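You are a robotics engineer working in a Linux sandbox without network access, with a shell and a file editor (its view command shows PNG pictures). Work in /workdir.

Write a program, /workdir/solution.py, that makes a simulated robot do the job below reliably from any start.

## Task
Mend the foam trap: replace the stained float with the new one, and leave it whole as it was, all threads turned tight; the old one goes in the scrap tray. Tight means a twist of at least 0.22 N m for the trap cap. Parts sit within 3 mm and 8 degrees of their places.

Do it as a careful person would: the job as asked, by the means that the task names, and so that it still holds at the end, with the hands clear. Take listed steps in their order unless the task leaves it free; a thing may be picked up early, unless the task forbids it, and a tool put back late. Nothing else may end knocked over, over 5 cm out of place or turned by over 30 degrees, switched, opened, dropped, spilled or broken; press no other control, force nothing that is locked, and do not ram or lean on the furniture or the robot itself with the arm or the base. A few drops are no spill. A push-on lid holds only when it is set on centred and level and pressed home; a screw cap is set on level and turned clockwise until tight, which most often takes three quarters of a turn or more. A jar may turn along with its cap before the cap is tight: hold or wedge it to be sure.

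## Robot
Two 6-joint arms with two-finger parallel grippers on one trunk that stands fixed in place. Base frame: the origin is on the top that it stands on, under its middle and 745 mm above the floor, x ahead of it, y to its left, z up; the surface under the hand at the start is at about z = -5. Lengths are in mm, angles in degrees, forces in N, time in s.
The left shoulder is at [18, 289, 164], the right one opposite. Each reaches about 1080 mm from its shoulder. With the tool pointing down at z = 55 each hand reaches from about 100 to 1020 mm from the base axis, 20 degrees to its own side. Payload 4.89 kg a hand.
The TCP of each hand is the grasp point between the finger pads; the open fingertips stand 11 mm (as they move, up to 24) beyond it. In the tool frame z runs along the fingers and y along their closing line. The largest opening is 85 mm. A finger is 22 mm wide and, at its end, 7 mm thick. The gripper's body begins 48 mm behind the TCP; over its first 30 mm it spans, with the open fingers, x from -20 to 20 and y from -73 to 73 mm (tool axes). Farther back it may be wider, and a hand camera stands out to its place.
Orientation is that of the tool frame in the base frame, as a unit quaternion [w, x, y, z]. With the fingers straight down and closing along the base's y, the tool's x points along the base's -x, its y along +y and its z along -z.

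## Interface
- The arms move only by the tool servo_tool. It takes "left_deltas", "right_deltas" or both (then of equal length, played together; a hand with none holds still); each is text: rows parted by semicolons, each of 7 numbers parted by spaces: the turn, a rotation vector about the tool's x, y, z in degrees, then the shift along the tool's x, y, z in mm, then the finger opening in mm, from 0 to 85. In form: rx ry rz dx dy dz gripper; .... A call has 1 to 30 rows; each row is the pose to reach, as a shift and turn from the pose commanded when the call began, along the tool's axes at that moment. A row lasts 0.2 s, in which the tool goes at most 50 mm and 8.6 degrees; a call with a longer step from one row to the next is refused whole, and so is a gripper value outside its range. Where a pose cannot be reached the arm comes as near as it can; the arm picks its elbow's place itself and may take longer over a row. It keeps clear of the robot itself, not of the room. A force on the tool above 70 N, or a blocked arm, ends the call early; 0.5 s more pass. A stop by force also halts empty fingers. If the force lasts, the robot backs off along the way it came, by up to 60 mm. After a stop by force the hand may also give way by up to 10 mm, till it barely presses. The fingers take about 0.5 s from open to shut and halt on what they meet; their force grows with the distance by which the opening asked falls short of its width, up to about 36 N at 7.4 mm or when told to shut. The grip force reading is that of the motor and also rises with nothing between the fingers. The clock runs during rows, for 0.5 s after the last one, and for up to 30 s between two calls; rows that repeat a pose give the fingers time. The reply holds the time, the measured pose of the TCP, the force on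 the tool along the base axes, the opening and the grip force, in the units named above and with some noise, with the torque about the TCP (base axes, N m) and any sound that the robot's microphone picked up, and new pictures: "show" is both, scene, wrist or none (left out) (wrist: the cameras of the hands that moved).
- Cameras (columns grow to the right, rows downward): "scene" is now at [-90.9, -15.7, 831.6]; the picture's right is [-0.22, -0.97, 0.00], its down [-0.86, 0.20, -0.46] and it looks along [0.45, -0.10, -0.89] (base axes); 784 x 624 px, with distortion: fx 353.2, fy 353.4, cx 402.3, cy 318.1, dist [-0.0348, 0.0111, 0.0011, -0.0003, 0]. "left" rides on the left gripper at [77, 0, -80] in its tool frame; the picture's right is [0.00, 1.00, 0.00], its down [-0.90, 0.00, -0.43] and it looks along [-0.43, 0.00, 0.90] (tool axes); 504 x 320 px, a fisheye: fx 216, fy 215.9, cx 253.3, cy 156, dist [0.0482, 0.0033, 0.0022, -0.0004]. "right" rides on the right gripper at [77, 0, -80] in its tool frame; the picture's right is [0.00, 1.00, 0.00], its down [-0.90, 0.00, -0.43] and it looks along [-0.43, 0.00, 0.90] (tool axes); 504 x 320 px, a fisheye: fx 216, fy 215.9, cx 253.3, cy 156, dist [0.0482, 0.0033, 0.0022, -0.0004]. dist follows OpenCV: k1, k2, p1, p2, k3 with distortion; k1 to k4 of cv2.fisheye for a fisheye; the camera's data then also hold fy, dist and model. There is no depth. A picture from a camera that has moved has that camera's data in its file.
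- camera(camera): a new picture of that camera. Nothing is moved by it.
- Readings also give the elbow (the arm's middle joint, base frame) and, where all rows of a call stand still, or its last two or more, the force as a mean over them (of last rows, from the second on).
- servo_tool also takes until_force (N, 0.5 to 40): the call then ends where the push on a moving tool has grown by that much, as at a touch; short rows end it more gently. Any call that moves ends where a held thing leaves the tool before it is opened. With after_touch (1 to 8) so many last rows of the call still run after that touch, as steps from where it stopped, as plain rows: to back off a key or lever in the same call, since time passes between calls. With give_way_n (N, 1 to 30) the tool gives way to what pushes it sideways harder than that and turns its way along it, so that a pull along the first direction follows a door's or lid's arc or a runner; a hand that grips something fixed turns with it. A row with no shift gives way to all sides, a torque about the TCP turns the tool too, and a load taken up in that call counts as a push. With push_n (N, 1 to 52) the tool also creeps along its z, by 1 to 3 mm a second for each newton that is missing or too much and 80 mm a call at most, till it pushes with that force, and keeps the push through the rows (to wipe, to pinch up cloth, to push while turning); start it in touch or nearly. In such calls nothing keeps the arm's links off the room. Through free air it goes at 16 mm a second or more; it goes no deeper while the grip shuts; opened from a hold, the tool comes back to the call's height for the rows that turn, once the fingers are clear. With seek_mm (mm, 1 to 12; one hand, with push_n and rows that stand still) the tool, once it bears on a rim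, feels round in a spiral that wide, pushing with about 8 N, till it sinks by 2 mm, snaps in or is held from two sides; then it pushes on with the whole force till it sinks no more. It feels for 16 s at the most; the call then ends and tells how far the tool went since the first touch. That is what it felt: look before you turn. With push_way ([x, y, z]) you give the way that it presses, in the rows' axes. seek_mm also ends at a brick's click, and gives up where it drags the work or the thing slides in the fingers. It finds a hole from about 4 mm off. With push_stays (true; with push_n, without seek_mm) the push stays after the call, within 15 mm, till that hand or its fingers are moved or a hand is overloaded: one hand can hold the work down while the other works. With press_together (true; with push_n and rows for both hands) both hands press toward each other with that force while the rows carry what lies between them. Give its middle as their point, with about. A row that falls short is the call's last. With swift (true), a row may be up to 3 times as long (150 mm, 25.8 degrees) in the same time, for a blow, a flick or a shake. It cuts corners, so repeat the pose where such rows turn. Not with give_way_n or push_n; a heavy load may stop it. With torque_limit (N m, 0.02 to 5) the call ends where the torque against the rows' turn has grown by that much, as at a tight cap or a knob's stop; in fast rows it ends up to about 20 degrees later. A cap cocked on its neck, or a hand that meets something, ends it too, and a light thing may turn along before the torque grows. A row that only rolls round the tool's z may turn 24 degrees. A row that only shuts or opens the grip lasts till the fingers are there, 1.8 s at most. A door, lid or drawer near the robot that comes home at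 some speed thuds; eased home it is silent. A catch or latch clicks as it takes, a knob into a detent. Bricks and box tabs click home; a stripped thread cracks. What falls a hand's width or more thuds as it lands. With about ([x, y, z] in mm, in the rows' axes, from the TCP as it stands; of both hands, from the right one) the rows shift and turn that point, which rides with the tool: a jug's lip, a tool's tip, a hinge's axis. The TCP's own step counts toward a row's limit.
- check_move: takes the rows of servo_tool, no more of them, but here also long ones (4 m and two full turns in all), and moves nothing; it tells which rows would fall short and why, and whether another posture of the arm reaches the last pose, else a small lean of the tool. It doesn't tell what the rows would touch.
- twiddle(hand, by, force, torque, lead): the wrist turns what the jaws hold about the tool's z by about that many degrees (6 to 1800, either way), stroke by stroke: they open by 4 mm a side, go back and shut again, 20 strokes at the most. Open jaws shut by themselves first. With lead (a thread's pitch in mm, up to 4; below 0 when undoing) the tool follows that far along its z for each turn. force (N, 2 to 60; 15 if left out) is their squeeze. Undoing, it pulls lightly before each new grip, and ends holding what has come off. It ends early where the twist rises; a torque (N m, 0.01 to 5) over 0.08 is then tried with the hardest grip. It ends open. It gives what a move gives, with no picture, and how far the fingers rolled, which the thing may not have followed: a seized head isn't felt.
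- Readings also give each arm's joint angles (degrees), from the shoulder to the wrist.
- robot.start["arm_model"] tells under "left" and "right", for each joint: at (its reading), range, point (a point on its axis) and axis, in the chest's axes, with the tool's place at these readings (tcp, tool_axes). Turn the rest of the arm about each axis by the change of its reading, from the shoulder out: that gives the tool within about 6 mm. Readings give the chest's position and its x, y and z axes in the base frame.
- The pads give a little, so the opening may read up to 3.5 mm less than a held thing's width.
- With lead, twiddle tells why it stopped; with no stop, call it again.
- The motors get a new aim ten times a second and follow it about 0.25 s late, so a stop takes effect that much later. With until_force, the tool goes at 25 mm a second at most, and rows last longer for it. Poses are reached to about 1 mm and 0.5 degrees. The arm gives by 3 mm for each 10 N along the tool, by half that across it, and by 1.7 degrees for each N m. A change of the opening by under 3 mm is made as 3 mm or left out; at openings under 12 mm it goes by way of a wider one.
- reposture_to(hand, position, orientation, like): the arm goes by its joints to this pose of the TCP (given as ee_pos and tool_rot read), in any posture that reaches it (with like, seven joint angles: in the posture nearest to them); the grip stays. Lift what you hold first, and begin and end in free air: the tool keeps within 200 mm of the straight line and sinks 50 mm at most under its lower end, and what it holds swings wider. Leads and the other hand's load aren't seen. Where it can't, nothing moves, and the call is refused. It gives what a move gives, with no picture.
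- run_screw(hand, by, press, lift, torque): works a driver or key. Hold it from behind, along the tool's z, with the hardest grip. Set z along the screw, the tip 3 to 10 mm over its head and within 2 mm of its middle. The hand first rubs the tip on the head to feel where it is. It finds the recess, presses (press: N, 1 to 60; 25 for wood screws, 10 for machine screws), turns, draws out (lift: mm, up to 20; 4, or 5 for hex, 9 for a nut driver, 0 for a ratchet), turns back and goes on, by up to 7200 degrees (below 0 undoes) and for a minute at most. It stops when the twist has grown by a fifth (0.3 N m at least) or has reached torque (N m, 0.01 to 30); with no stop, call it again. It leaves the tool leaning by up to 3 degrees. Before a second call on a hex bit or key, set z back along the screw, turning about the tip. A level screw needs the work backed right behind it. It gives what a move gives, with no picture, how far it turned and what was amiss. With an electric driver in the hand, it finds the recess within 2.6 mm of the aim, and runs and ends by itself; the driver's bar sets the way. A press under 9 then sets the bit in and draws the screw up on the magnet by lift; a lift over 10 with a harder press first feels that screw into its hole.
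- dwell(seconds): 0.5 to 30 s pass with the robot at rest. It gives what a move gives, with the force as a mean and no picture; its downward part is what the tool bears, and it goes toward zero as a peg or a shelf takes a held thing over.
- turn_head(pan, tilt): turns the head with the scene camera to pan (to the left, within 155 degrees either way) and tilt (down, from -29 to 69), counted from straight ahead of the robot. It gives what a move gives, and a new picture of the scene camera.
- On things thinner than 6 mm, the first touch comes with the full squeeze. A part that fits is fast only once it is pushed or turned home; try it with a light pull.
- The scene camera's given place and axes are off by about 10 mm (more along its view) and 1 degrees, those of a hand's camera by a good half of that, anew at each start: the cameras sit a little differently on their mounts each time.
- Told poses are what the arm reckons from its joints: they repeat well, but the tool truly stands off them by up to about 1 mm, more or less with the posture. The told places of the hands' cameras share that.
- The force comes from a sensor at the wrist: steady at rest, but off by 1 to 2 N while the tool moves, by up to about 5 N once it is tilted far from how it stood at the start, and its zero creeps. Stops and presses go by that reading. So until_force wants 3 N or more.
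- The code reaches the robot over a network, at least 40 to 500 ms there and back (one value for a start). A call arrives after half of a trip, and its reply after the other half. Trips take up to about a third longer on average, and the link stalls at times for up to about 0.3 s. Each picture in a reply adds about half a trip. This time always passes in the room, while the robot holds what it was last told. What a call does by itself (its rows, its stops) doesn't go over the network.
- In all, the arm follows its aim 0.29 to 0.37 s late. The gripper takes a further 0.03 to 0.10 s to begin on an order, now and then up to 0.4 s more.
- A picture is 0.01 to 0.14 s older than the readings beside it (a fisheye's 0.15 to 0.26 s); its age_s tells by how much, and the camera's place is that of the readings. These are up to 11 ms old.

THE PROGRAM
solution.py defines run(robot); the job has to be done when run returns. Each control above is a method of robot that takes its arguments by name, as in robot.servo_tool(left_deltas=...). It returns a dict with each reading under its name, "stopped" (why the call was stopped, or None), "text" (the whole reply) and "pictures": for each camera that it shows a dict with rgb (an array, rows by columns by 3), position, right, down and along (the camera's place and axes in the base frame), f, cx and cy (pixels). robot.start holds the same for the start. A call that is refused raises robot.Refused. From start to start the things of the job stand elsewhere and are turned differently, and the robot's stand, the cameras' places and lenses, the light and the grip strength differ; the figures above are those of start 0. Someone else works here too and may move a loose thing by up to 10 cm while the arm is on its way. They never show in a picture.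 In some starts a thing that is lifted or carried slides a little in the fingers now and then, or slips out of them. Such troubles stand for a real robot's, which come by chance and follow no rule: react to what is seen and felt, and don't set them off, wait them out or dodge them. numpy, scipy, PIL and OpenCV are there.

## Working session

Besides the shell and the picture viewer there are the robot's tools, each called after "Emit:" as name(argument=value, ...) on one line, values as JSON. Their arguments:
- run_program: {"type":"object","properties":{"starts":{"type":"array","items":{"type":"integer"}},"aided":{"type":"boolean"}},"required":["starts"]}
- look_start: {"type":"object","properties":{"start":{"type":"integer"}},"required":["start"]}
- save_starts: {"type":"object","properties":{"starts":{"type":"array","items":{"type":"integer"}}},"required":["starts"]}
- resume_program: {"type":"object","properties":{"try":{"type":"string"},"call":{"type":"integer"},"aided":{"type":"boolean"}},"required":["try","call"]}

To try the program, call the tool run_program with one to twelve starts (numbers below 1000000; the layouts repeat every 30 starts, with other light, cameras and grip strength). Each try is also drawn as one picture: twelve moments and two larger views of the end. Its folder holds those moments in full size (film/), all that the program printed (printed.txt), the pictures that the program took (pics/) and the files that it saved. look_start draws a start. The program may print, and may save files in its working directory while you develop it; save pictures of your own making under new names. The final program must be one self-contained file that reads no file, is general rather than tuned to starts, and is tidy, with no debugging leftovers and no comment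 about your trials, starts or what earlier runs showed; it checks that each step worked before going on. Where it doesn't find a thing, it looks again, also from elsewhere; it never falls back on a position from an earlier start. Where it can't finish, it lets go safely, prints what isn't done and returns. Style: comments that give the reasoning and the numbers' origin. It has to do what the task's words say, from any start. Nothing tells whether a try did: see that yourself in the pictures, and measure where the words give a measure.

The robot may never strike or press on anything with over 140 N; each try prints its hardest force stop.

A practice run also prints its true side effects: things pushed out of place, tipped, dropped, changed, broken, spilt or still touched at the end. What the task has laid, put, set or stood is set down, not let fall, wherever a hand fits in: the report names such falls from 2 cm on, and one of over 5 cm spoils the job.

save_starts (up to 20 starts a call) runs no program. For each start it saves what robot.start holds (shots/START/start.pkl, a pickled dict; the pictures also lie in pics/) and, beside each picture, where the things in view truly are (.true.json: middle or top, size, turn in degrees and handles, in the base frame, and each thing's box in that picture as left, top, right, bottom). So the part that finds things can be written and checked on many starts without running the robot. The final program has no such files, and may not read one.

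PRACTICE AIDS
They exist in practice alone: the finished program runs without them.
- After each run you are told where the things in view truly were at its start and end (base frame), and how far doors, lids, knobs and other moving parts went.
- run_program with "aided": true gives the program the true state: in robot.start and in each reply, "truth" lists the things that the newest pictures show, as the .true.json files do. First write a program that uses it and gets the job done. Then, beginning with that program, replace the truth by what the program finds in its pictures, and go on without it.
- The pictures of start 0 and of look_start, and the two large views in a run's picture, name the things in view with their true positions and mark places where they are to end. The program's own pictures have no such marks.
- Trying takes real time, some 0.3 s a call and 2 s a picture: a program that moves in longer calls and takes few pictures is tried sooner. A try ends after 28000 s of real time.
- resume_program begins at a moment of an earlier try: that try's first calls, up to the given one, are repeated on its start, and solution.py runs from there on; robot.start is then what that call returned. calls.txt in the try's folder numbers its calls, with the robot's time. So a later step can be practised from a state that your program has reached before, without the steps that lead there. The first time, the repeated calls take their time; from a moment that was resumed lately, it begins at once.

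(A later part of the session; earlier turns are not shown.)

View /tmp/m0.png

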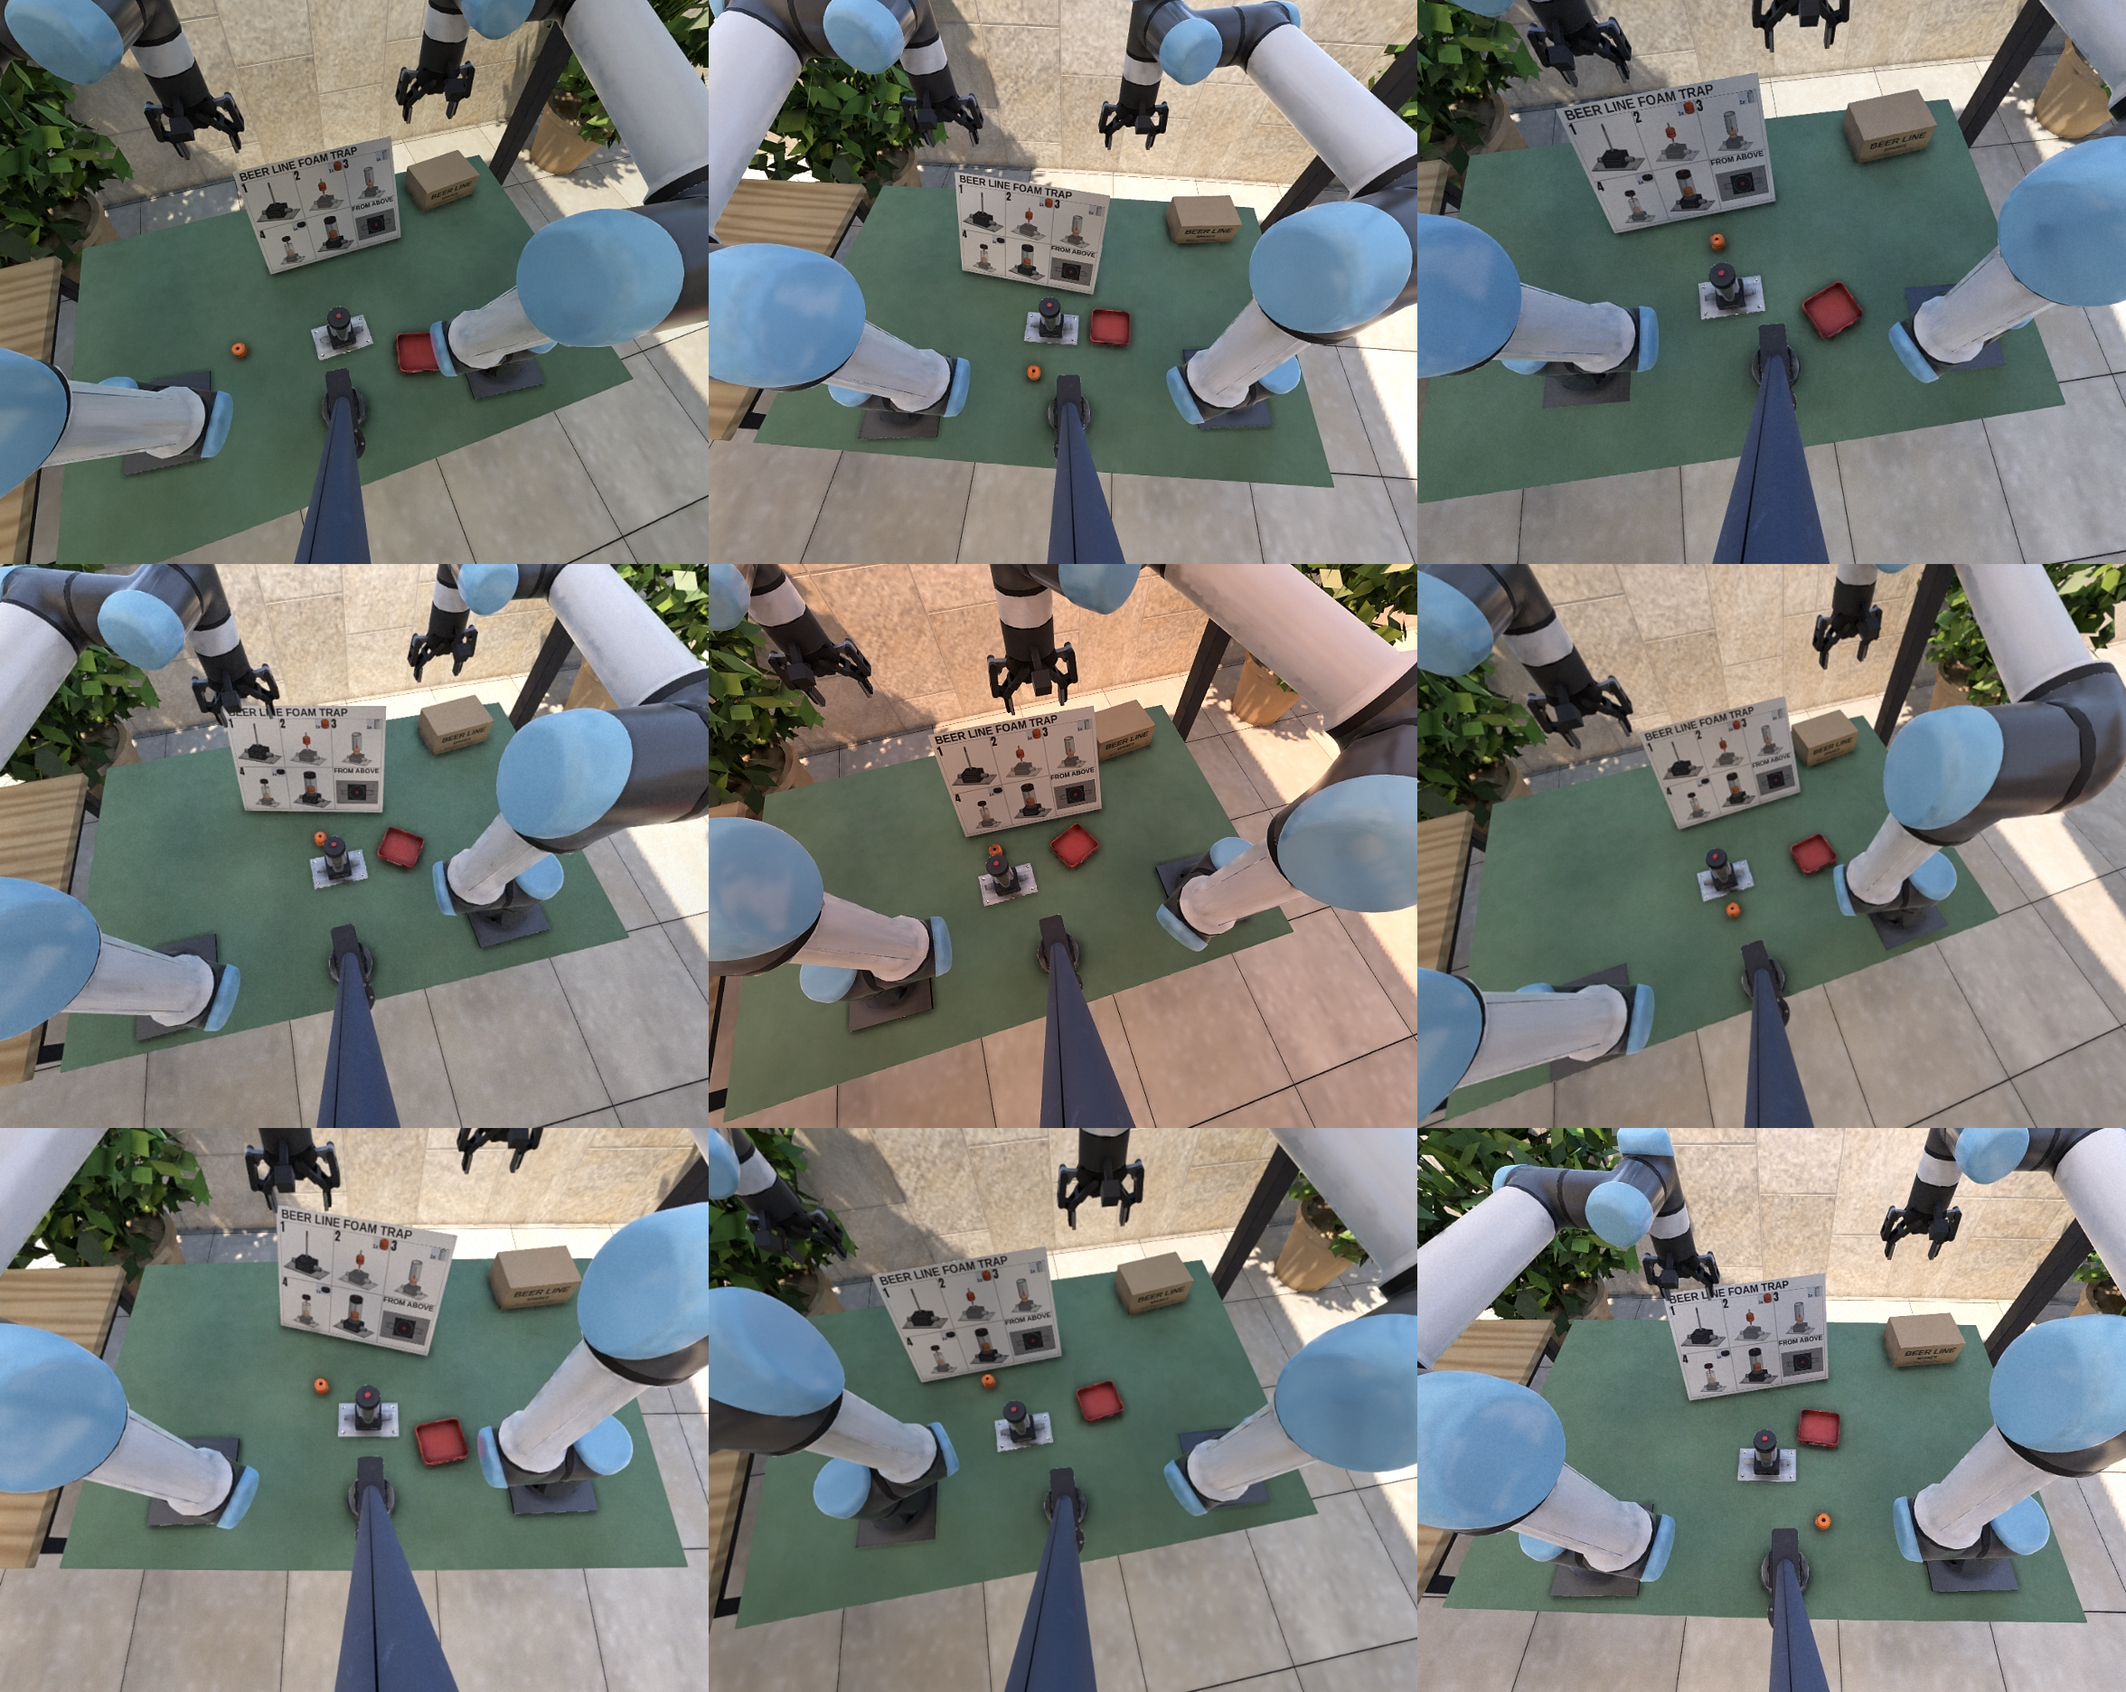

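View /tmp/m1.png

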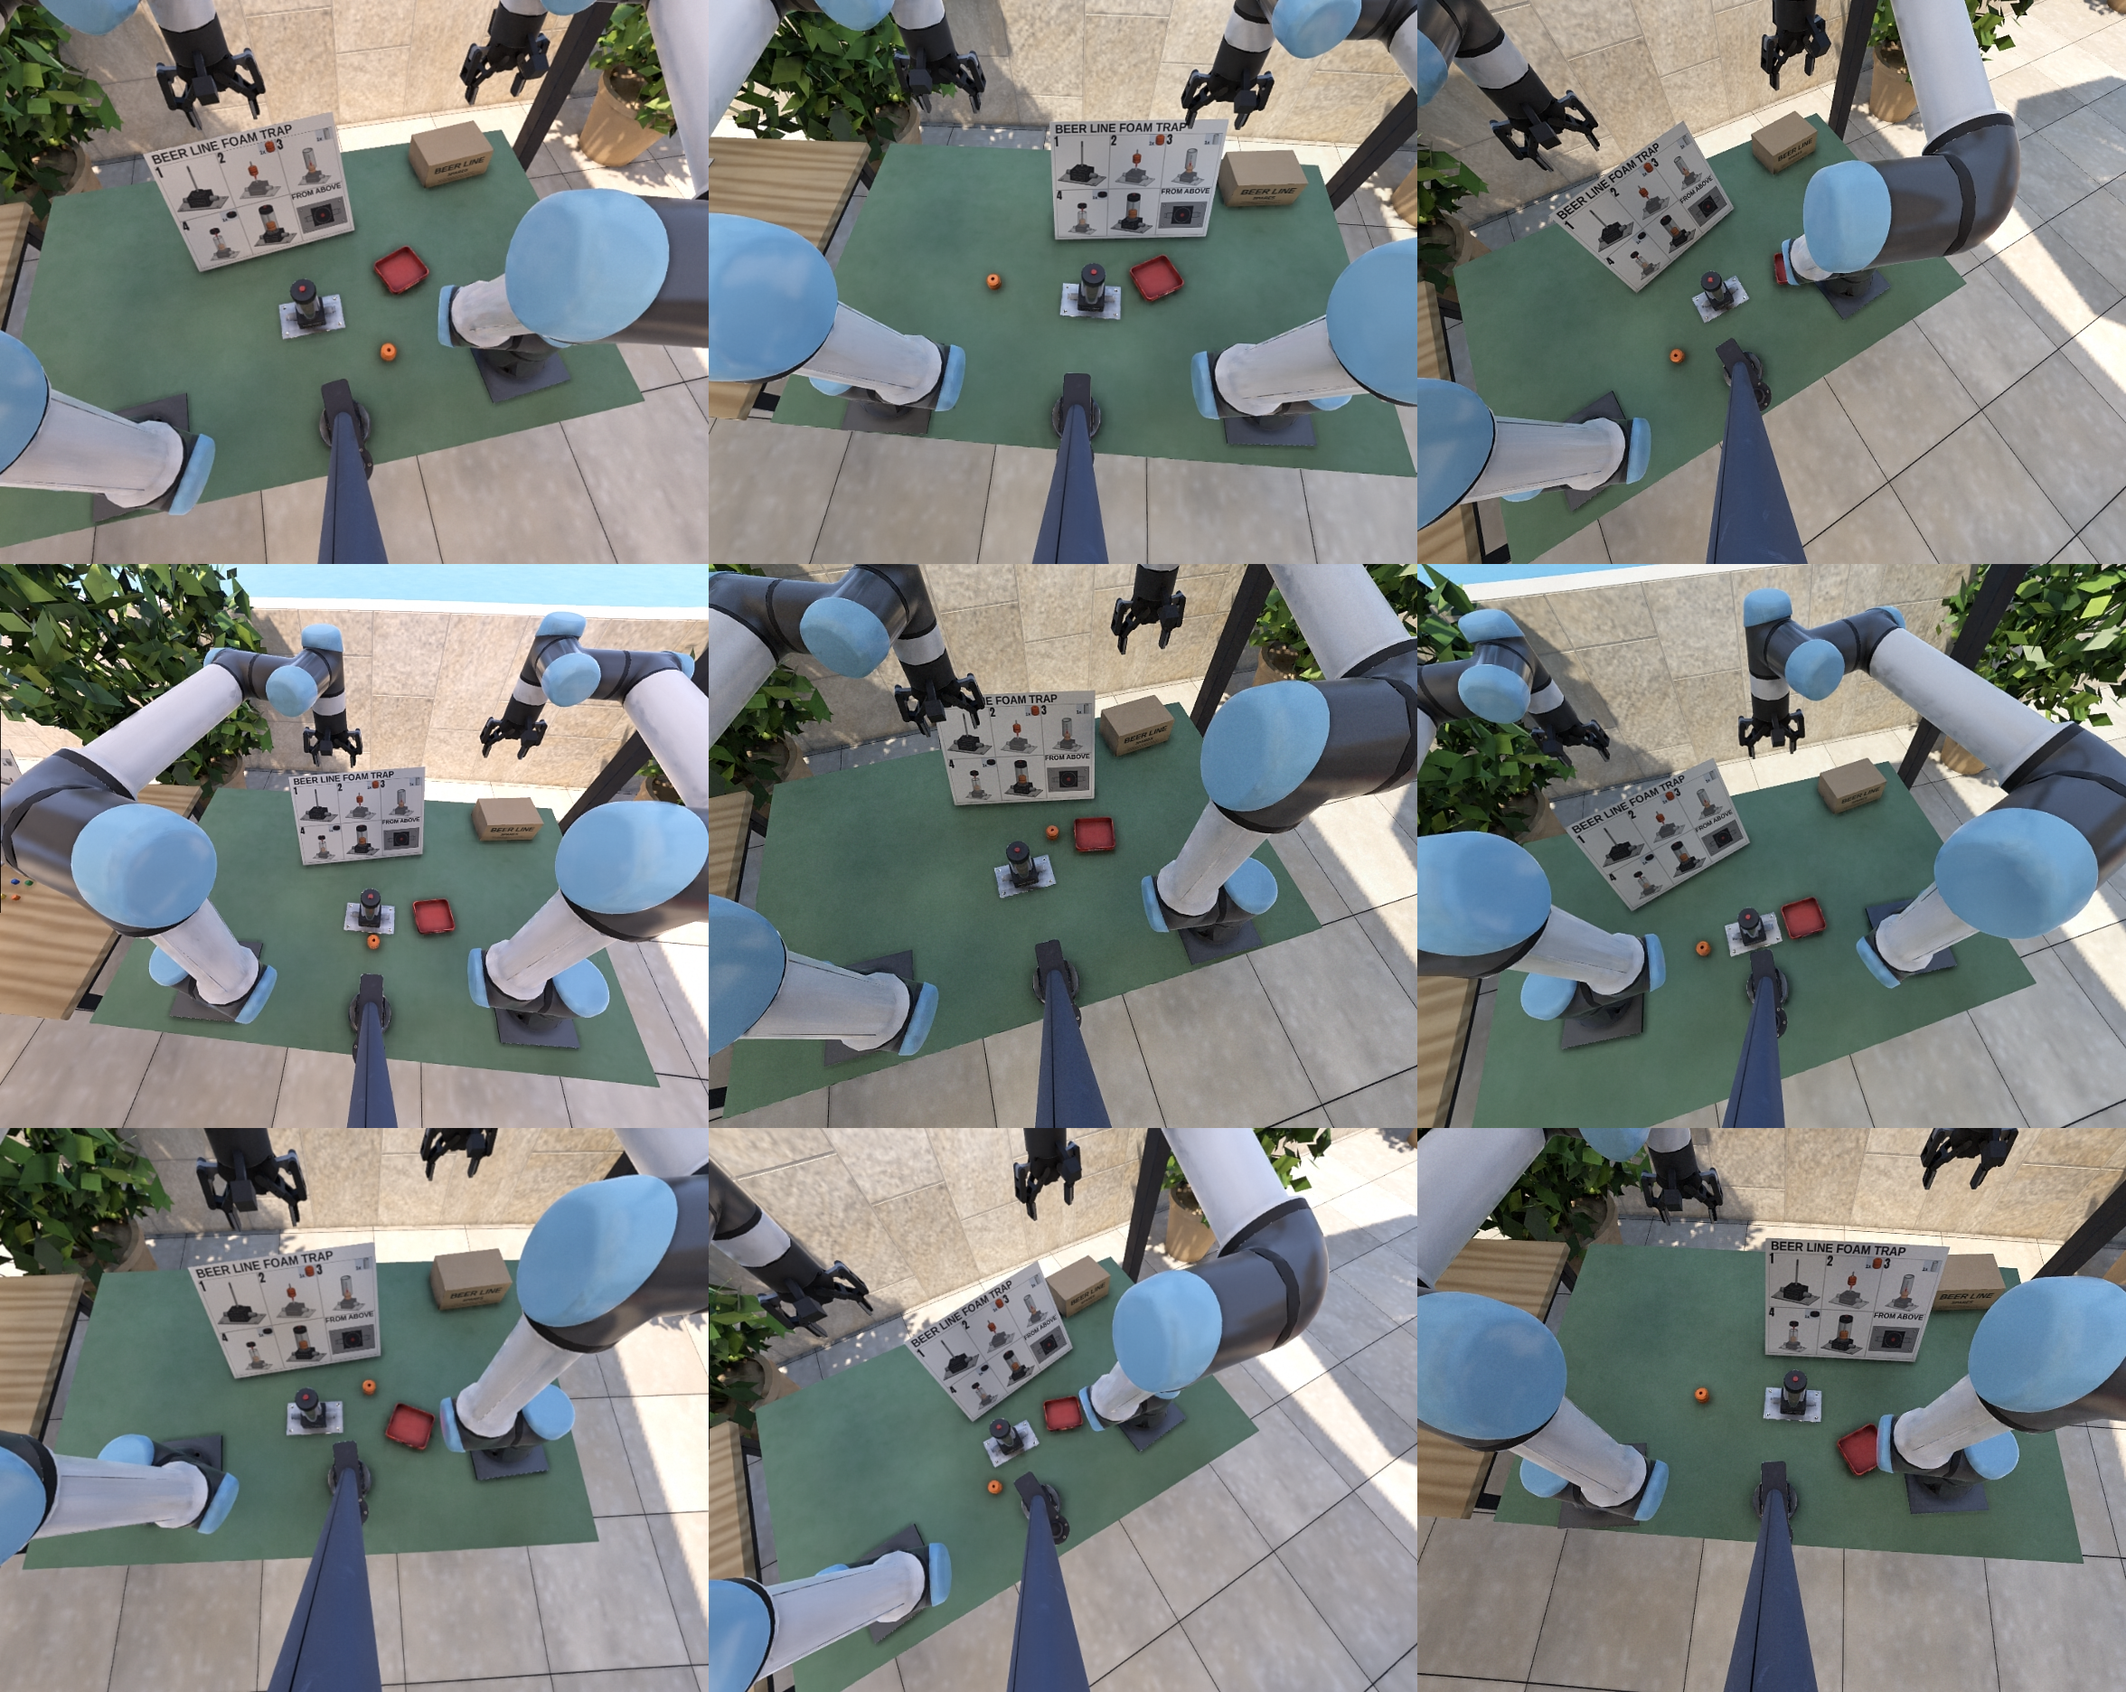

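```bash
cd /workdir; cat > /tmp/a.py <<'E'
import json,pickle,numpy as np
from PIL import Image
d=pickle.load(open(f'shots/9/start.pkl','rb'))
im=Image.fromarray(d['pictures']['scene']['rgb']).crop((150,115,490,420)).resize((340*4,305*4),Image.LANCZOS)
im.save('/tmp/z.png')
for s in range(0,40,3):
    d=pickle.load(open(f'shots/{s}/start.pkl','rb'))
    print(s,[(c,p['f'],p['cx'],p['cy'],p['rgb'].shape,p['model'],list(map(float,p['dist']))[:2]) for c,p in d['pictures'].items() if c!='left'])
    from scipy.spatial.transform import Rotation as R
    for h in ['left','right']:
        q=d[h+'_tool_rot'];M=R.from_quat(q[1:]+q[:1]).as_matrix();p=d['pictures'][h]
        print('   ',np.round(M.T@(p['position']-d[h+'_ee_pos']),1),np.round(M.T@p['along'],3),end='')
    print()
E
python3 /tmp/a.py
```

```text
0 [('scene', 353.2, 402.3, 318.1, (624, 784, 3), 'radial', [-0.0348, 0.0111]), ('right', 216.0, 253.3, 156.0, (320, 504, 3), 'fisheye', [0.0482, 0.0033])]
    [ 76.4  -1.9 -79.4] [-0.431 -0.     0.902]    [ 75.9  -0.6 -79.8] [-0.431 -0.     0.902]
3 [('scene', 362.3, 402.3, 318.1, (624, 784, 3), 'radial', [-0.0348, 0.0111]), ('right', 216.0, 253.3, 156.0, (320, 504, 3), 'fisheye', [0.0482, 0.0033])]
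    [ 76.6  -1.8 -79.3] [-0.431 -0.001  0.902]    [ 75.9  -0.3 -79.8] [-0.429 -0.002  0.903]
6 [('scene', 387.9, 402.3, 318.1, (624, 784, 3), 'radial', [-0.0348, 0.0111]), ('right', 216.0, 253.3, 156.0, (320, 504, 3), 'fisheye', [0.0482, 0.0033])]
    [ 76.5  -1.2 -79.5] [-0.432 -0.002  0.902]    [ 75.8  -0.4 -79.8] [-0.432 -0.001  0.902]
9 [('scene', 401.0, 402.3, 318.1, (624, 784, 3), 'radial', [-0.0348, 0.0111]), ('right', 216.0, 253.3, 156.0, (320, 504, 3), 'fisheye', [0.0482, 0.0033])]
    [ 76.6  -1.5 -79.4] [-0.429  0.001  0.903]    [ 76.   -0.4 -79.9] [-0.43   0.     0.903]
12 [('scene', 315.1, 402.3, 318.1, (624, 784, 3), 'radial', [-0.0348, 0.0111]), ('right', 216.0, 253.3, 156.0, (320, 504, 3), 'fisheye', [0.0482, 0.0033])]
    [ 76.6  -1.3 -79.6] [-0.431 -0.     0.902]    [ 76.   -0.6 -80.1] [-0.43   0.     0.903]
15 [('scene', 348.9, 402.3, 318.1, (624, 784, 3), 'radial', [-0.0348, 0.0111]), ('right', 216.0, 253.3, 156.0, (320, 504, 3), 'fisheye', [0.0482, 0.0033])]
    [ 76.5  -1.2 -79.4] [-0.43  -0.001  0.903]    [ 76.1  -0.3 -79.6] [-0.431 -0.002  0.902]
18 [('scene', 399.8, 402.3, 318.1, (624, 784, 3), 'radial', [-0.0348, 0.0111]), ('right', 216.0, 253.3, 156.0, (320, 504, 3), 'fisheye', [0.0482, 0.0033])]
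    [ 76.6  -1.4 -79.7] [-0.431 -0.002  0.902]    [ 75.7  -0.2 -79.9] [-0.43  -0.001  0.903]
21 [('scene', 358.9, 402.3, 318.1, (624, 784, 3), 'radial', [-0.0348, 0.0111]), ('right', 216.0, 253.3, 156.0, (320, 504, 3), 'fisheye', [0.0482, 0.0033])]
    [ 76.6  -1.3 -79.6] [-0.432 -0.     0.902]    [ 76.3  -0.  -79.6] [-0.432 -0.001  0.902]
24 [('scene', 359.5, 402.3, 318.1, (624, 784, 3), 'radial', [-0.0348, 0.0111]), ('right', 216.0, 253.3, 156.0, (320, 504, 3), 'fisheye', [0.0482, 0.0033])]
    [ 76.7  -1.6 -79.6] [-0.43  -0.001  0.903]    [ 75.6  -0.5 -79.7] [-0.43  -0.001  0.903]
27 [('scene', 370.6, 402.3, 318.1, (624, 784, 3), 'radial', [-0.0348, 0.0111]), ('right', 216.0, 253.3, 156.0, (320, 504, 3), 'fisheye', [0.0482, 0.0033])]
    [ 76.5  -1.6 -79.5] [-0.43   0.001  0.903]    [ 76.   -0.2 -80. ] [-0.43   0.     0.903]
30 [('scene', 371.7, 402.3, 318.1, (624, 784, 3), 'radial', [-0.0348, 0.0111]), ('right', 216.0, 253.3, 156.0, (320, 504, 3), 'fisheye', [0.0482, 0.0033])]
    [ 76.3  -1.4 -79.5] [-0.432  0.     0.902]    [ 76.1  -0.4 -79.8] [-0.432 -0.     0.902]
33 [('scene', 360.6, 402.3, 318.1, (624, 784, 3), 'radial', [-0.0348, 0.0111]), ('right', 216.0, 253.3, 156.0, (320, 504, 3), 'fisheye', [0.0482, 0.0033])]
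    [ 76.5  -1.5 -79.7] [-0.43  -0.     0.903]    [ 76.1  -0.2 -80. ] [-0.431 -0.001  0.902]
36 [('scene', 377.6, 402.3, 318.1, (624, 784, 3), 'radial', [-0.0348, 0.0111]), ('right', 216.0, 253.3, 156.0, (320, 504, 3), 'fisheye', [0.0482, 0.0033])]
    [ 76.6  -1.3 -79.9] [-0.429  0.     0.903]    [ 75.8  -0.4 -79.8] [-0.428  0.     0.904]
39 [('scene', 420.2, 402.3, 318.1, (624, 784, 3), 'radial', [-0.0348, 0.0111]), ('right', 216.0, 253.3, 156.0, (320, 504, 3), 'fisheye', [0.0482, 0.0033])]
    [ 76.4  -1.3 -79.4] [-0.43  -0.001  0.903]    [ 76.   -0.2 -79.8] [-0.431  0.     0.902]
```

View /tmp/z.png

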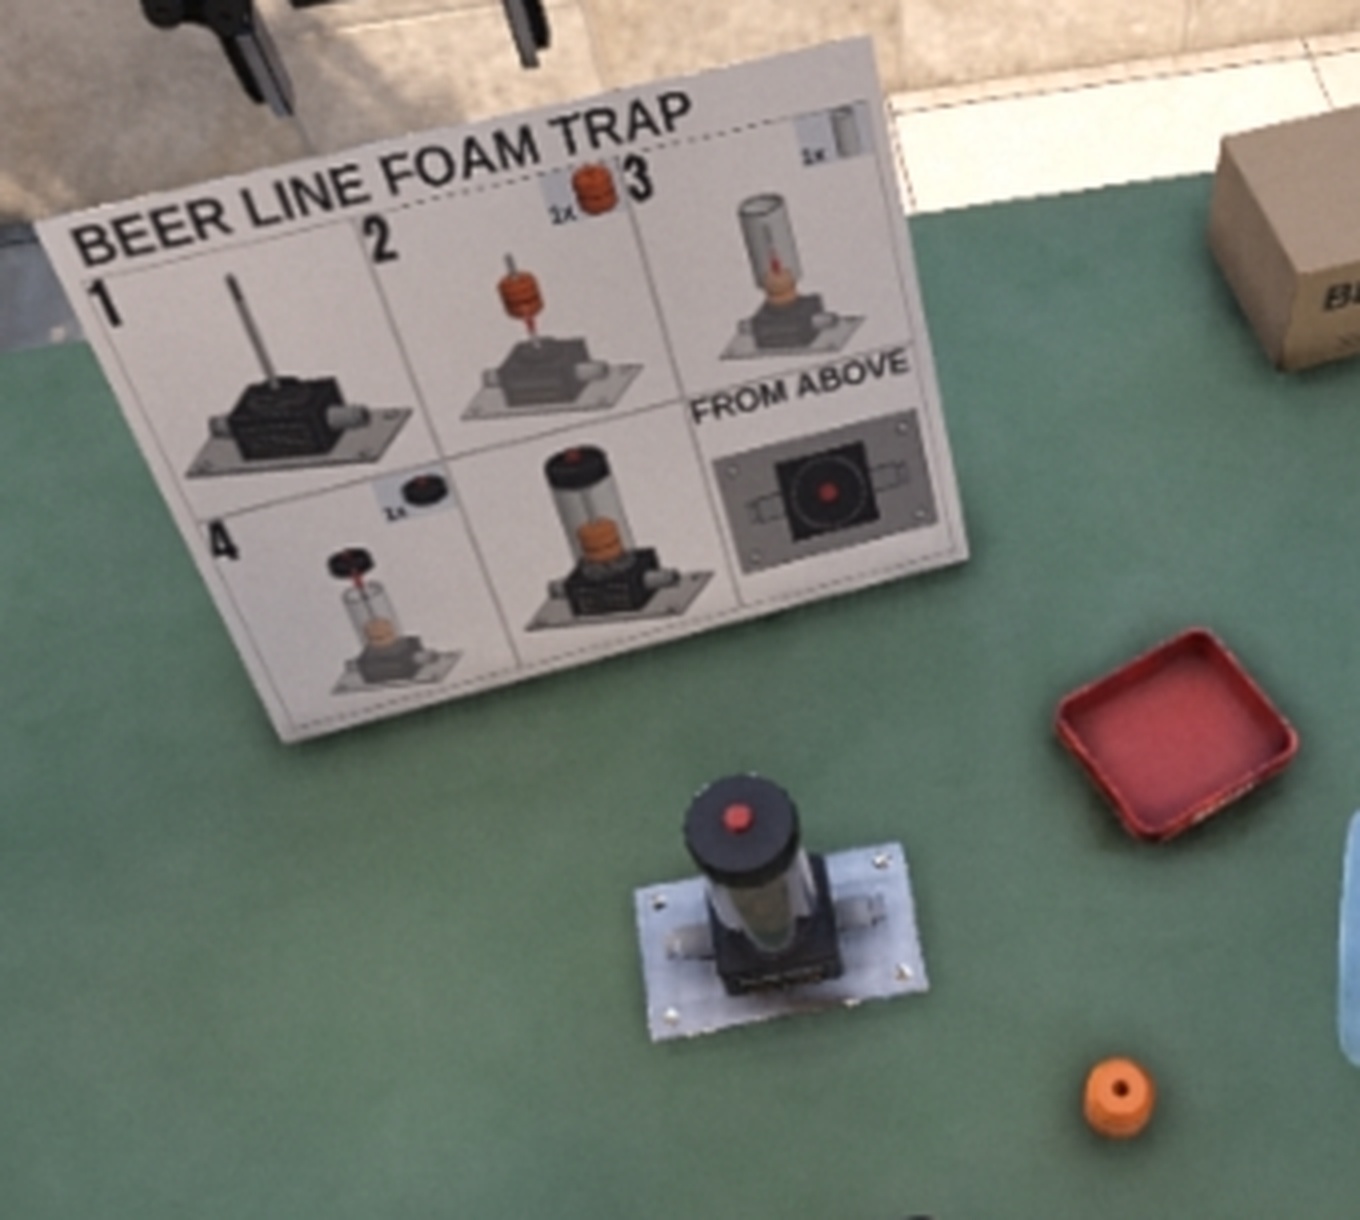

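```bash
mkdir -p /workdir/dev; cd /workdir; cat > dev/base0.py <<'E'
import numpy as np, cv2, pickle
from scipy.spatial.transform import Rotation as Rot

def rot_of(q): return Rot.from_quat([q[1],q[2],q[3],q[0]]).as_matrix()
def facing(az,tilt=0.0):
    """camera side of the hand toward azimuth az; tilt>0: fingers point toward az (camera comes above)"""
    a=np.radians(az); x=np.array([np.cos(a),np.sin(a),0]); z=np.array([0,0,-1.0])
    return np.column_stack([x,np.cross(z,x),z])@Rot.from_euler('y',tilt,degrees=True).as_matrix()
class Arm:
    def __init__(s,robot,hand):
        s.robot=robot; s.h=hand; s.take(robot.start); s.grip=85 if s.w>80 else 0
    def take(s,r):
        s.r=r; h=s.h
        s.p=np.array(r[h+'_ee_pos']); s.R=rot_of(r[h+'_tool_rot']); s.F=np.array(r[h+'_ft_force']); s.T=np.array(r[h+'_ft_torque']); s.w=r[h+'_gripper_width']
        return r
    def say(s,t=''):
        r=s.r;h=s.h
        print(t,h,'t',r['clock'],s.p,'F',s.F,'T',s.T,'w',s.w,r[h+'_gripper_force'],'q',r[h+'_joint angles'],r['stopped'])
    def rows(s,rows,**k):
        return s.take(s.robot.servo_tool(**{s.h+'_deltas':';'.join(' '.join('%.3f'%v for v in r) for r in rows)},**k))
    def go(s,p,R=None,step=40,turn=8,hold=0,**k):
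        R=s.R if R is None else R
        while True:
            d=s.R.T@(np.array(p,float)-s.p); w=Rot.from_matrix(s.R.T@R).as_rotvec(degrees=True)
            n=int(max(1,np.ceil(np.linalg.norm(d)/step),np.ceil(np.linalg.norm(w)/turn)))
            rows=[[*(w*i/n),*(d*i/n),s.grip] for i in range(1,n+1)]
            rows+=rows[-1:]*hold
            r=s.rows(rows[:30],**k)
            if n<=30 or r['stopped']: return r
    def jaws(s,g,**k):
        s.grip=g; return s.rows([[0]*6+[g]]*3,**k)
    def pic(s):
        return s.robot.camera(camera=s.h)['pictures'][s.h]
def truth(r): return {t['name']:t for t in r['truth']}
E
cat dev/base0.py > solution.py; cat >> solution.py <<'E'
def run(robot):
    print(robot.start['truth'])
    T=truth(robot.start); c=np.array(T['trap cap']['centre']); z0=T['new float']['foot_top_z'][0]
    L=Arm(robot,'left'); Rr=Arm(robot,'right')
    ax=np.array([c[0],c[1],z0]); Z=np.array([0,0,1.0])
    r=L.go(ax+260*Z,facing(120)); print(r['text']); print(r.keys())
    L.go(ax+200*Z,facing(120),hold=2); L.say(); r=robot.camera(camera='left'); print(r['text'],r.keys())
    L.go(ax+150*Z,facing(120),hold=2); L.say(); L.pic()
    L.jaws(0); L.say('grip'); L.pic()
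    r=L.take(robot.twiddle(hand='left',by=-1500,force=30,lead=-2)); print(r['text'])
    L.pic()
    L.grip=0
    L.go(L.p+20*Z,step=4,until_force=10); L.say('lift')
    L.go(L.p+60*Z,step=10,until_force=10); L.say('lift'); L.pic()
    r=robot.camera(camera='scene'); print(r['truth'])
E
```

```text
(no output)
```

Emit:
run_program(starts=[0], aided=true)

```text
start 0: the program ran to its end; ended at 80 s after 13 calls; force stops 0; side effects: trap lid is still touched; picture: runs/003_start0/film.png
truly, at the start (base frame, mm): new float middle [195.0, 242.0, 11.0], turned -46.0 degrees; sight tube middle [184.0, -26.0, 80.0], turned -83.0 degrees; trap cap middle [184.0, -26.0, 134.0], turned -83.0 degrees; stained float middle [184.0, -26.0, 60.0], turned -83.0 degrees; scrap tray top [99.0, -216.0, -1.0], turned -98.0 degrees; leaflet middle [538.0, -47.0, 127.0], turned -82.0 degrees; beer line spares box middle [645.0, -446.0, 40.0], turned -76.0 degrees
truly, at the end (base frame, mm): new float middle [195.0, 242.0, 11.0], turned -46.0 degrees; sight tube middle [184.0, -26.0, 80.0], turned -83.0 degrees; trap cap middle [184.0, -26.0, 138.0], turned 68.0 degrees; stained float middle [184.0, -26.0, 60.0], turned -83.0 degrees; scrap tray top [99.0, -216.0, -1.0], turned -98.0 degrees; scrap tray middle [99.0, -216.0, 6.0], turned -98.0 degrees; leaflet middle [538.0, -47.0, 127.0], turned -82.0 degrees; beer line spares box middle [645.0, -446.0, 40.0], turned -76.0 degrees
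k: 77.3
left_ee_pos: [184.1, -26.4, 149.8]
left_tool_rot: [-0.005, 0.708, -0.706, 0.003]
left_ft_force: [-0.5, 0.3, -0.5]
left_mean force: [-0.29, 0.41, -0.83]
left_ft_torque: [-0.03, -0.06, -0.01]
left_gripper_width: 67.5
left_gripper_force: 0.1
left_joint angles: [58.1, 0.7, 0.0, 119.6, 120.5, 90.8, 148.3]
left_elbow: [57.1, 411.7, 589.1]
right_ee_pos: [484.5, -282.5, 410.2]
right_tool_rot: [0.001, 0.001, 1.0, 0.0]
right_ft_force: [0.0, -0.1, -0.4]
right_mean force: [0.17, -0.15, -0.32]
right_ft_torque: [0.02, 0.0, 0.01]
right_gripper_width: 85.2
right_gripper_force: 0.2
right_joint angles: [0.4, -8.3, 0.0, 88.4, 80.2, 90.0, 0.5]
right_elbow: [-1.1, -413.0, 584.9]
chest position: [0.1, 0.1, 164.0]
chest axes: [[1.0, 0.0, 0.0], [0.0, 1.0, 0.0], [0.0, 0.0, 1.0]]
head pan, tilt: [-12.8, 62.3]
fingers rolled: -870.0
strokes: 6
lift left t 78.4 [184.1 -26.4 150. ] F [-0.3  0.2 -0.8] T [ 0.   -0.02 -0.01] w 53.2 35.6 q [58.1, 0.7, 0.0, 119.6, 120.4, 90.7, 148.3] stopped in row 2 (left hand): the force on the tool changed by as much as was asked; the commanded pose now lies on the row's line, as far along as the tool got
lift left t 79.5 [184.1 -26.4 150. ] F [-0.5  0.7 -1. ] T [-0.02 -0.01 -0.02] w 53.2 35.3 q [58.1, 0.7, 0.0, 119.6, 120.4, 90.7, 148.3] stopped in row 2 (left hand): the force on the tool changed by as much as was asked; the commanded pose now lies on the row's line, as far along as the tool got
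[{'name': 'new float', 'centre': [195.0, 242.0, 11.0], 'size': [34.0, 34.0, 33.0], 'yaw': -46.0, 'tilt': 0, 'foot_top_z': [-5.0, 28.0]}, {'name': 'sight tube', 'centre': [184.0, -26.0, 80.0], 'size': [52.0, 52.0, 90.0], 'yaw': -83.0, 'tilt': 0, 'foot_top_z': [35.0, 125.0]}, {'name': 'trap cap', 'centre': [184.0, -26.0, 138.0], 'size': [54.0, 54.0, 29.0], 'yaw': 68.0, 'tilt': 0, 'foot_top_z': [123.0, 152.0]}, {'name': 'stained float', 'centre': [184.0, -26.0, 60.0], 'size': [34.0, 34.0, 33.0], 'yaw': -83.0, 'tilt': 0, 'foot_top_z': [44.0, 77.0]}, {'name': 'scrap tray', 'top': [99.0, -216.0, -1.0], 'size': [104.0, 94.0], 'yaw': -98.0}, {'name': 'scrap tray', 'centre': [99.0, -216.0, 6.0], 'size': [110.0, 100.0, 22.0], 'yaw': -98.0, 'tilt': 0, 'foot_top_z': [-5.0, 17.0]}, {'name': 'leaflet', 'centre': [538.0, -47.0, 127.0], 'size': [420.0, 193.0, 265.0], 'yaw': -82.0, 'tilt': 0, 'foot_top_z': [-5.0, 260.0]}, {'name': 'beer line spares box', 'centre': [645.0, -446.0, 40.0], 'size': [200.0, 130.0, 90.0], 'yaw': -76.0, 'tilt': 0, 'foot_top_z': [-5.0, 85.0]}]
```

```bash
cd /workdir; ls runs/003_start0 runs/003_start0/*; cut -c1-400 runs/003_start0/printed.txt | grep -v '^right_\|^chest\|^head' | head -42; cut -c1-150 runs/003_start0/calls.txt
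cat > dev/mont.py <<'E'
import sys
from PIL import Image, ImageDraw
# mont.py cols scale files...
cols=int(sys.argv[1]); sc=float(sys.argv[2]); fs=sys.argv[3:]
ims=[Image.open(f).convert('RGB') for f in fs]
w=int(max(i.width for i in ims)*sc); h=int(max(i.height for i in ims)*sc)
W=Image.new('RGB',(w*cols,h*((len(ims)+cols-1)//cols)))
for k,(f,i) in enumerate(zip(fs,ims)):
    i=i.resize((int(i.width*sc),int(i.height*sc)),Image.LANCZOS); ImageDraw.Draw(i).text((3,3),f[-40:],fill=(255,255,0)); W.paste(i,(w*(k%cols),h*(k//cols)))
W.save('/tmp/z.png')
E
python3 dev/mont.py 2 1.6 runs/003_start0/pics/*left.png
```

```text
runs/003_start0/calls.txt
runs/003_start0/film.png
runs/003_start0/printed.txt
runs/003_start0/solution.py

runs/003_start0:
calls.txt
film
film.png
pics
printed.txt
solution.py

runs/003_start0/film:
00_0s.png
01_0s.png
02_6s.png
03_6s.png
04_6s.png
05_77s.png
06_77s.png
07_80s.png
08_80s.png
09_80s.png
10_80s.png
11_80s.png

runs/003_start0/pics:
000_left.json
000_left.png
000_right.json
000_right.png
000_scene.json
000_scene.png
003_left.json
003_left.png
006_left.json
006_left.png
008_left.json
008_left.png
011_left.json
011_left.png
014_left.json
014_left.png
015_scene.json
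015_scene.png
[{'name': 'new float', 'centre': [195.0, 242.0, 11.0], 'size': [34.0, 34.0, 33.0], 'yaw': -46.0, 'tilt': 0, 'foot_top_z': [-5.0, 28.0]}, {'name': 'sight tube', 'centre': [184.0, -26.0, 80.0], 'size': [52.0, 52.0, 90.0], 'yaw': -83.0, 'tilt': 0, 'foot_top_z': [35.0, 125.0]}, {'name': 'trap cap', 'centre': [184.0, -26.0, 134.0], 'size': [54.0, 54.0, 29.0], 'yaw': -83.0, 'tilt': 0, 'foot_top_z': [120
clock: 2.8
left_ee_pos: [183.8, -26.0, 254.6]
left_tool_rot: [0.0, 0.5, 0.866, 0.001]
left_ft_force: [-0.3, -0.3, -1.0]
left_ft_torque: [0.03, -0.03, -0.01]
left_gripper_width: 85.2
left_gripper_force: 0.2
left_joint angles: [57.7, -5.2, 0.0, 108.5, 103.3, 90.1, -2.3]
left_elbow: [34.1, 449.2, 586.9]
left joints allow a turn about the tool's z of: [170.0, -170.0]
dict_keys(['stopped', 'text', 'clock', 'left_ee_pos', 'left_tool_rot', 'left_ft_force', 'left_ft_torque', 'left_gripper_width', 'left_gripper_force', 'left_joint angles', 'left_elbow', 'right_ee_pos', 'right_tool_rot', 'right_ft_force', 'right_ft_torque', 'right_gripper_width', 'right_gripper_force', 'right_joint angles', 'right_elbow', "left joints allow a turn about the tool's z of", 'chest posi
 left t 4.3 [184.4 -26.1 195.1] F [-0.5  0.2 -0.2] T [-0.03 -0.06  0.  ] w 85.2 0.0 q [57.6, -2.5, 0.0, 115.3, 112.8, 89.9, -2.4] None
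taken dict_keys(['stopped', 'text', 'taken', 'truth', 'pictures'])
 left t 5.9 [184.1 -26.1 144.9] F [-1.   0.3  0. ] T [-0.04 -0.13  0.  ] w 85.2 0.1 q [57.6, 1.0, 0.0, 120.1, 121.1, 89.9, -2.4] None
grip left t 7.8 [184.2 -26.3 145.1] F [ 0.2  1.  -0.3] T [-0.42  0.38 -0.06] w 53.5 35.5 q [57.6, 1.0, 0.0, 120.1, 121.1, 89.9, -2.4] None
clock: 77.3
left_ee_pos: [184.1, -26.4, 149.8]
left_tool_rot: [-0.005, 0.708, -0.706, 0.003]
left_ft_force: [-0.5, 0.3, -0.5]
left_mean force: [-0.29, 0.41, -0.83]
left_ft_torque: [-0.03, -0.06, -0.01]
left_gripper_width: 67.5
left_gripper_force: 0.1
left_joint angles: [58.1, 0.7, 0.0, 119.6, 120.5, 90.8, 148.3]
left_elbow: [57.1, 411.7, 589.1]
fingers rolled: -870.0
strokes: 6
lift left t 78.4 [184.1 -26.4 150. ] F [-0.3  0.2 -0.8] T [ 0.   -0.02 -0.01] w 53.2 35.6 q [58.1, 0.7, 0.0, 119.6, 120.4, 90.7, 148.3] stopped in row 2 (left hand): the force on the tool changed by as much as was asked; the commanded pose now lies on the row's line, as far along as the tool got
lift left t 79.5 [184.1 -26.4 150. ] F [-0.5  0.7 -1. ] T [-0.02 -0.01 -0.02] w 53.2 35.3 q [58.1, 0.7, 0.0, 119.6, 120.4, 90.7, 148.3] stopped in row 2 (left hand): the force on the tool changed by as much as was asked; the commanded pose now lies on the row's line, as far along as the tool got
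[{'name': 'new float', 'centre': [195.0, 242.0, 11.0], 'size': [34.0, 34.0, 33.0], 'yaw': -46.0, 'tilt': 0, 'foot_top_z': [-5.0, 28.0]}, {'name': 'sight tube', 'centre': [184.0, -26.0, 80.0], 'size': [52.0, 52.0, 90.0], 'yaw': -83.0, 'tilt': 0, 'foot_top_z': [35.0, 125.0]}, {'name': 'trap cap', 'centre': [184.0, -26.0, 138.0], 'size': [54.0, 54.0, 29.0], 'yaw': 68.0, 'tilt': 0, 'foot_top_z': [123.
1 2.8 s servo_tool
2 4.3 s servo_tool
3 4.4 s camera
4 5.9 s servo_tool
5 6.0 s camera
6 7.8 s servo_tool
7 7.8 s camera
8 77.3 s twiddle
9 77.4 s camera
10 78.4 s servo_tool
11 79.5 s servo_tool
12 79.5 s camera
13 79.7 s camera
```

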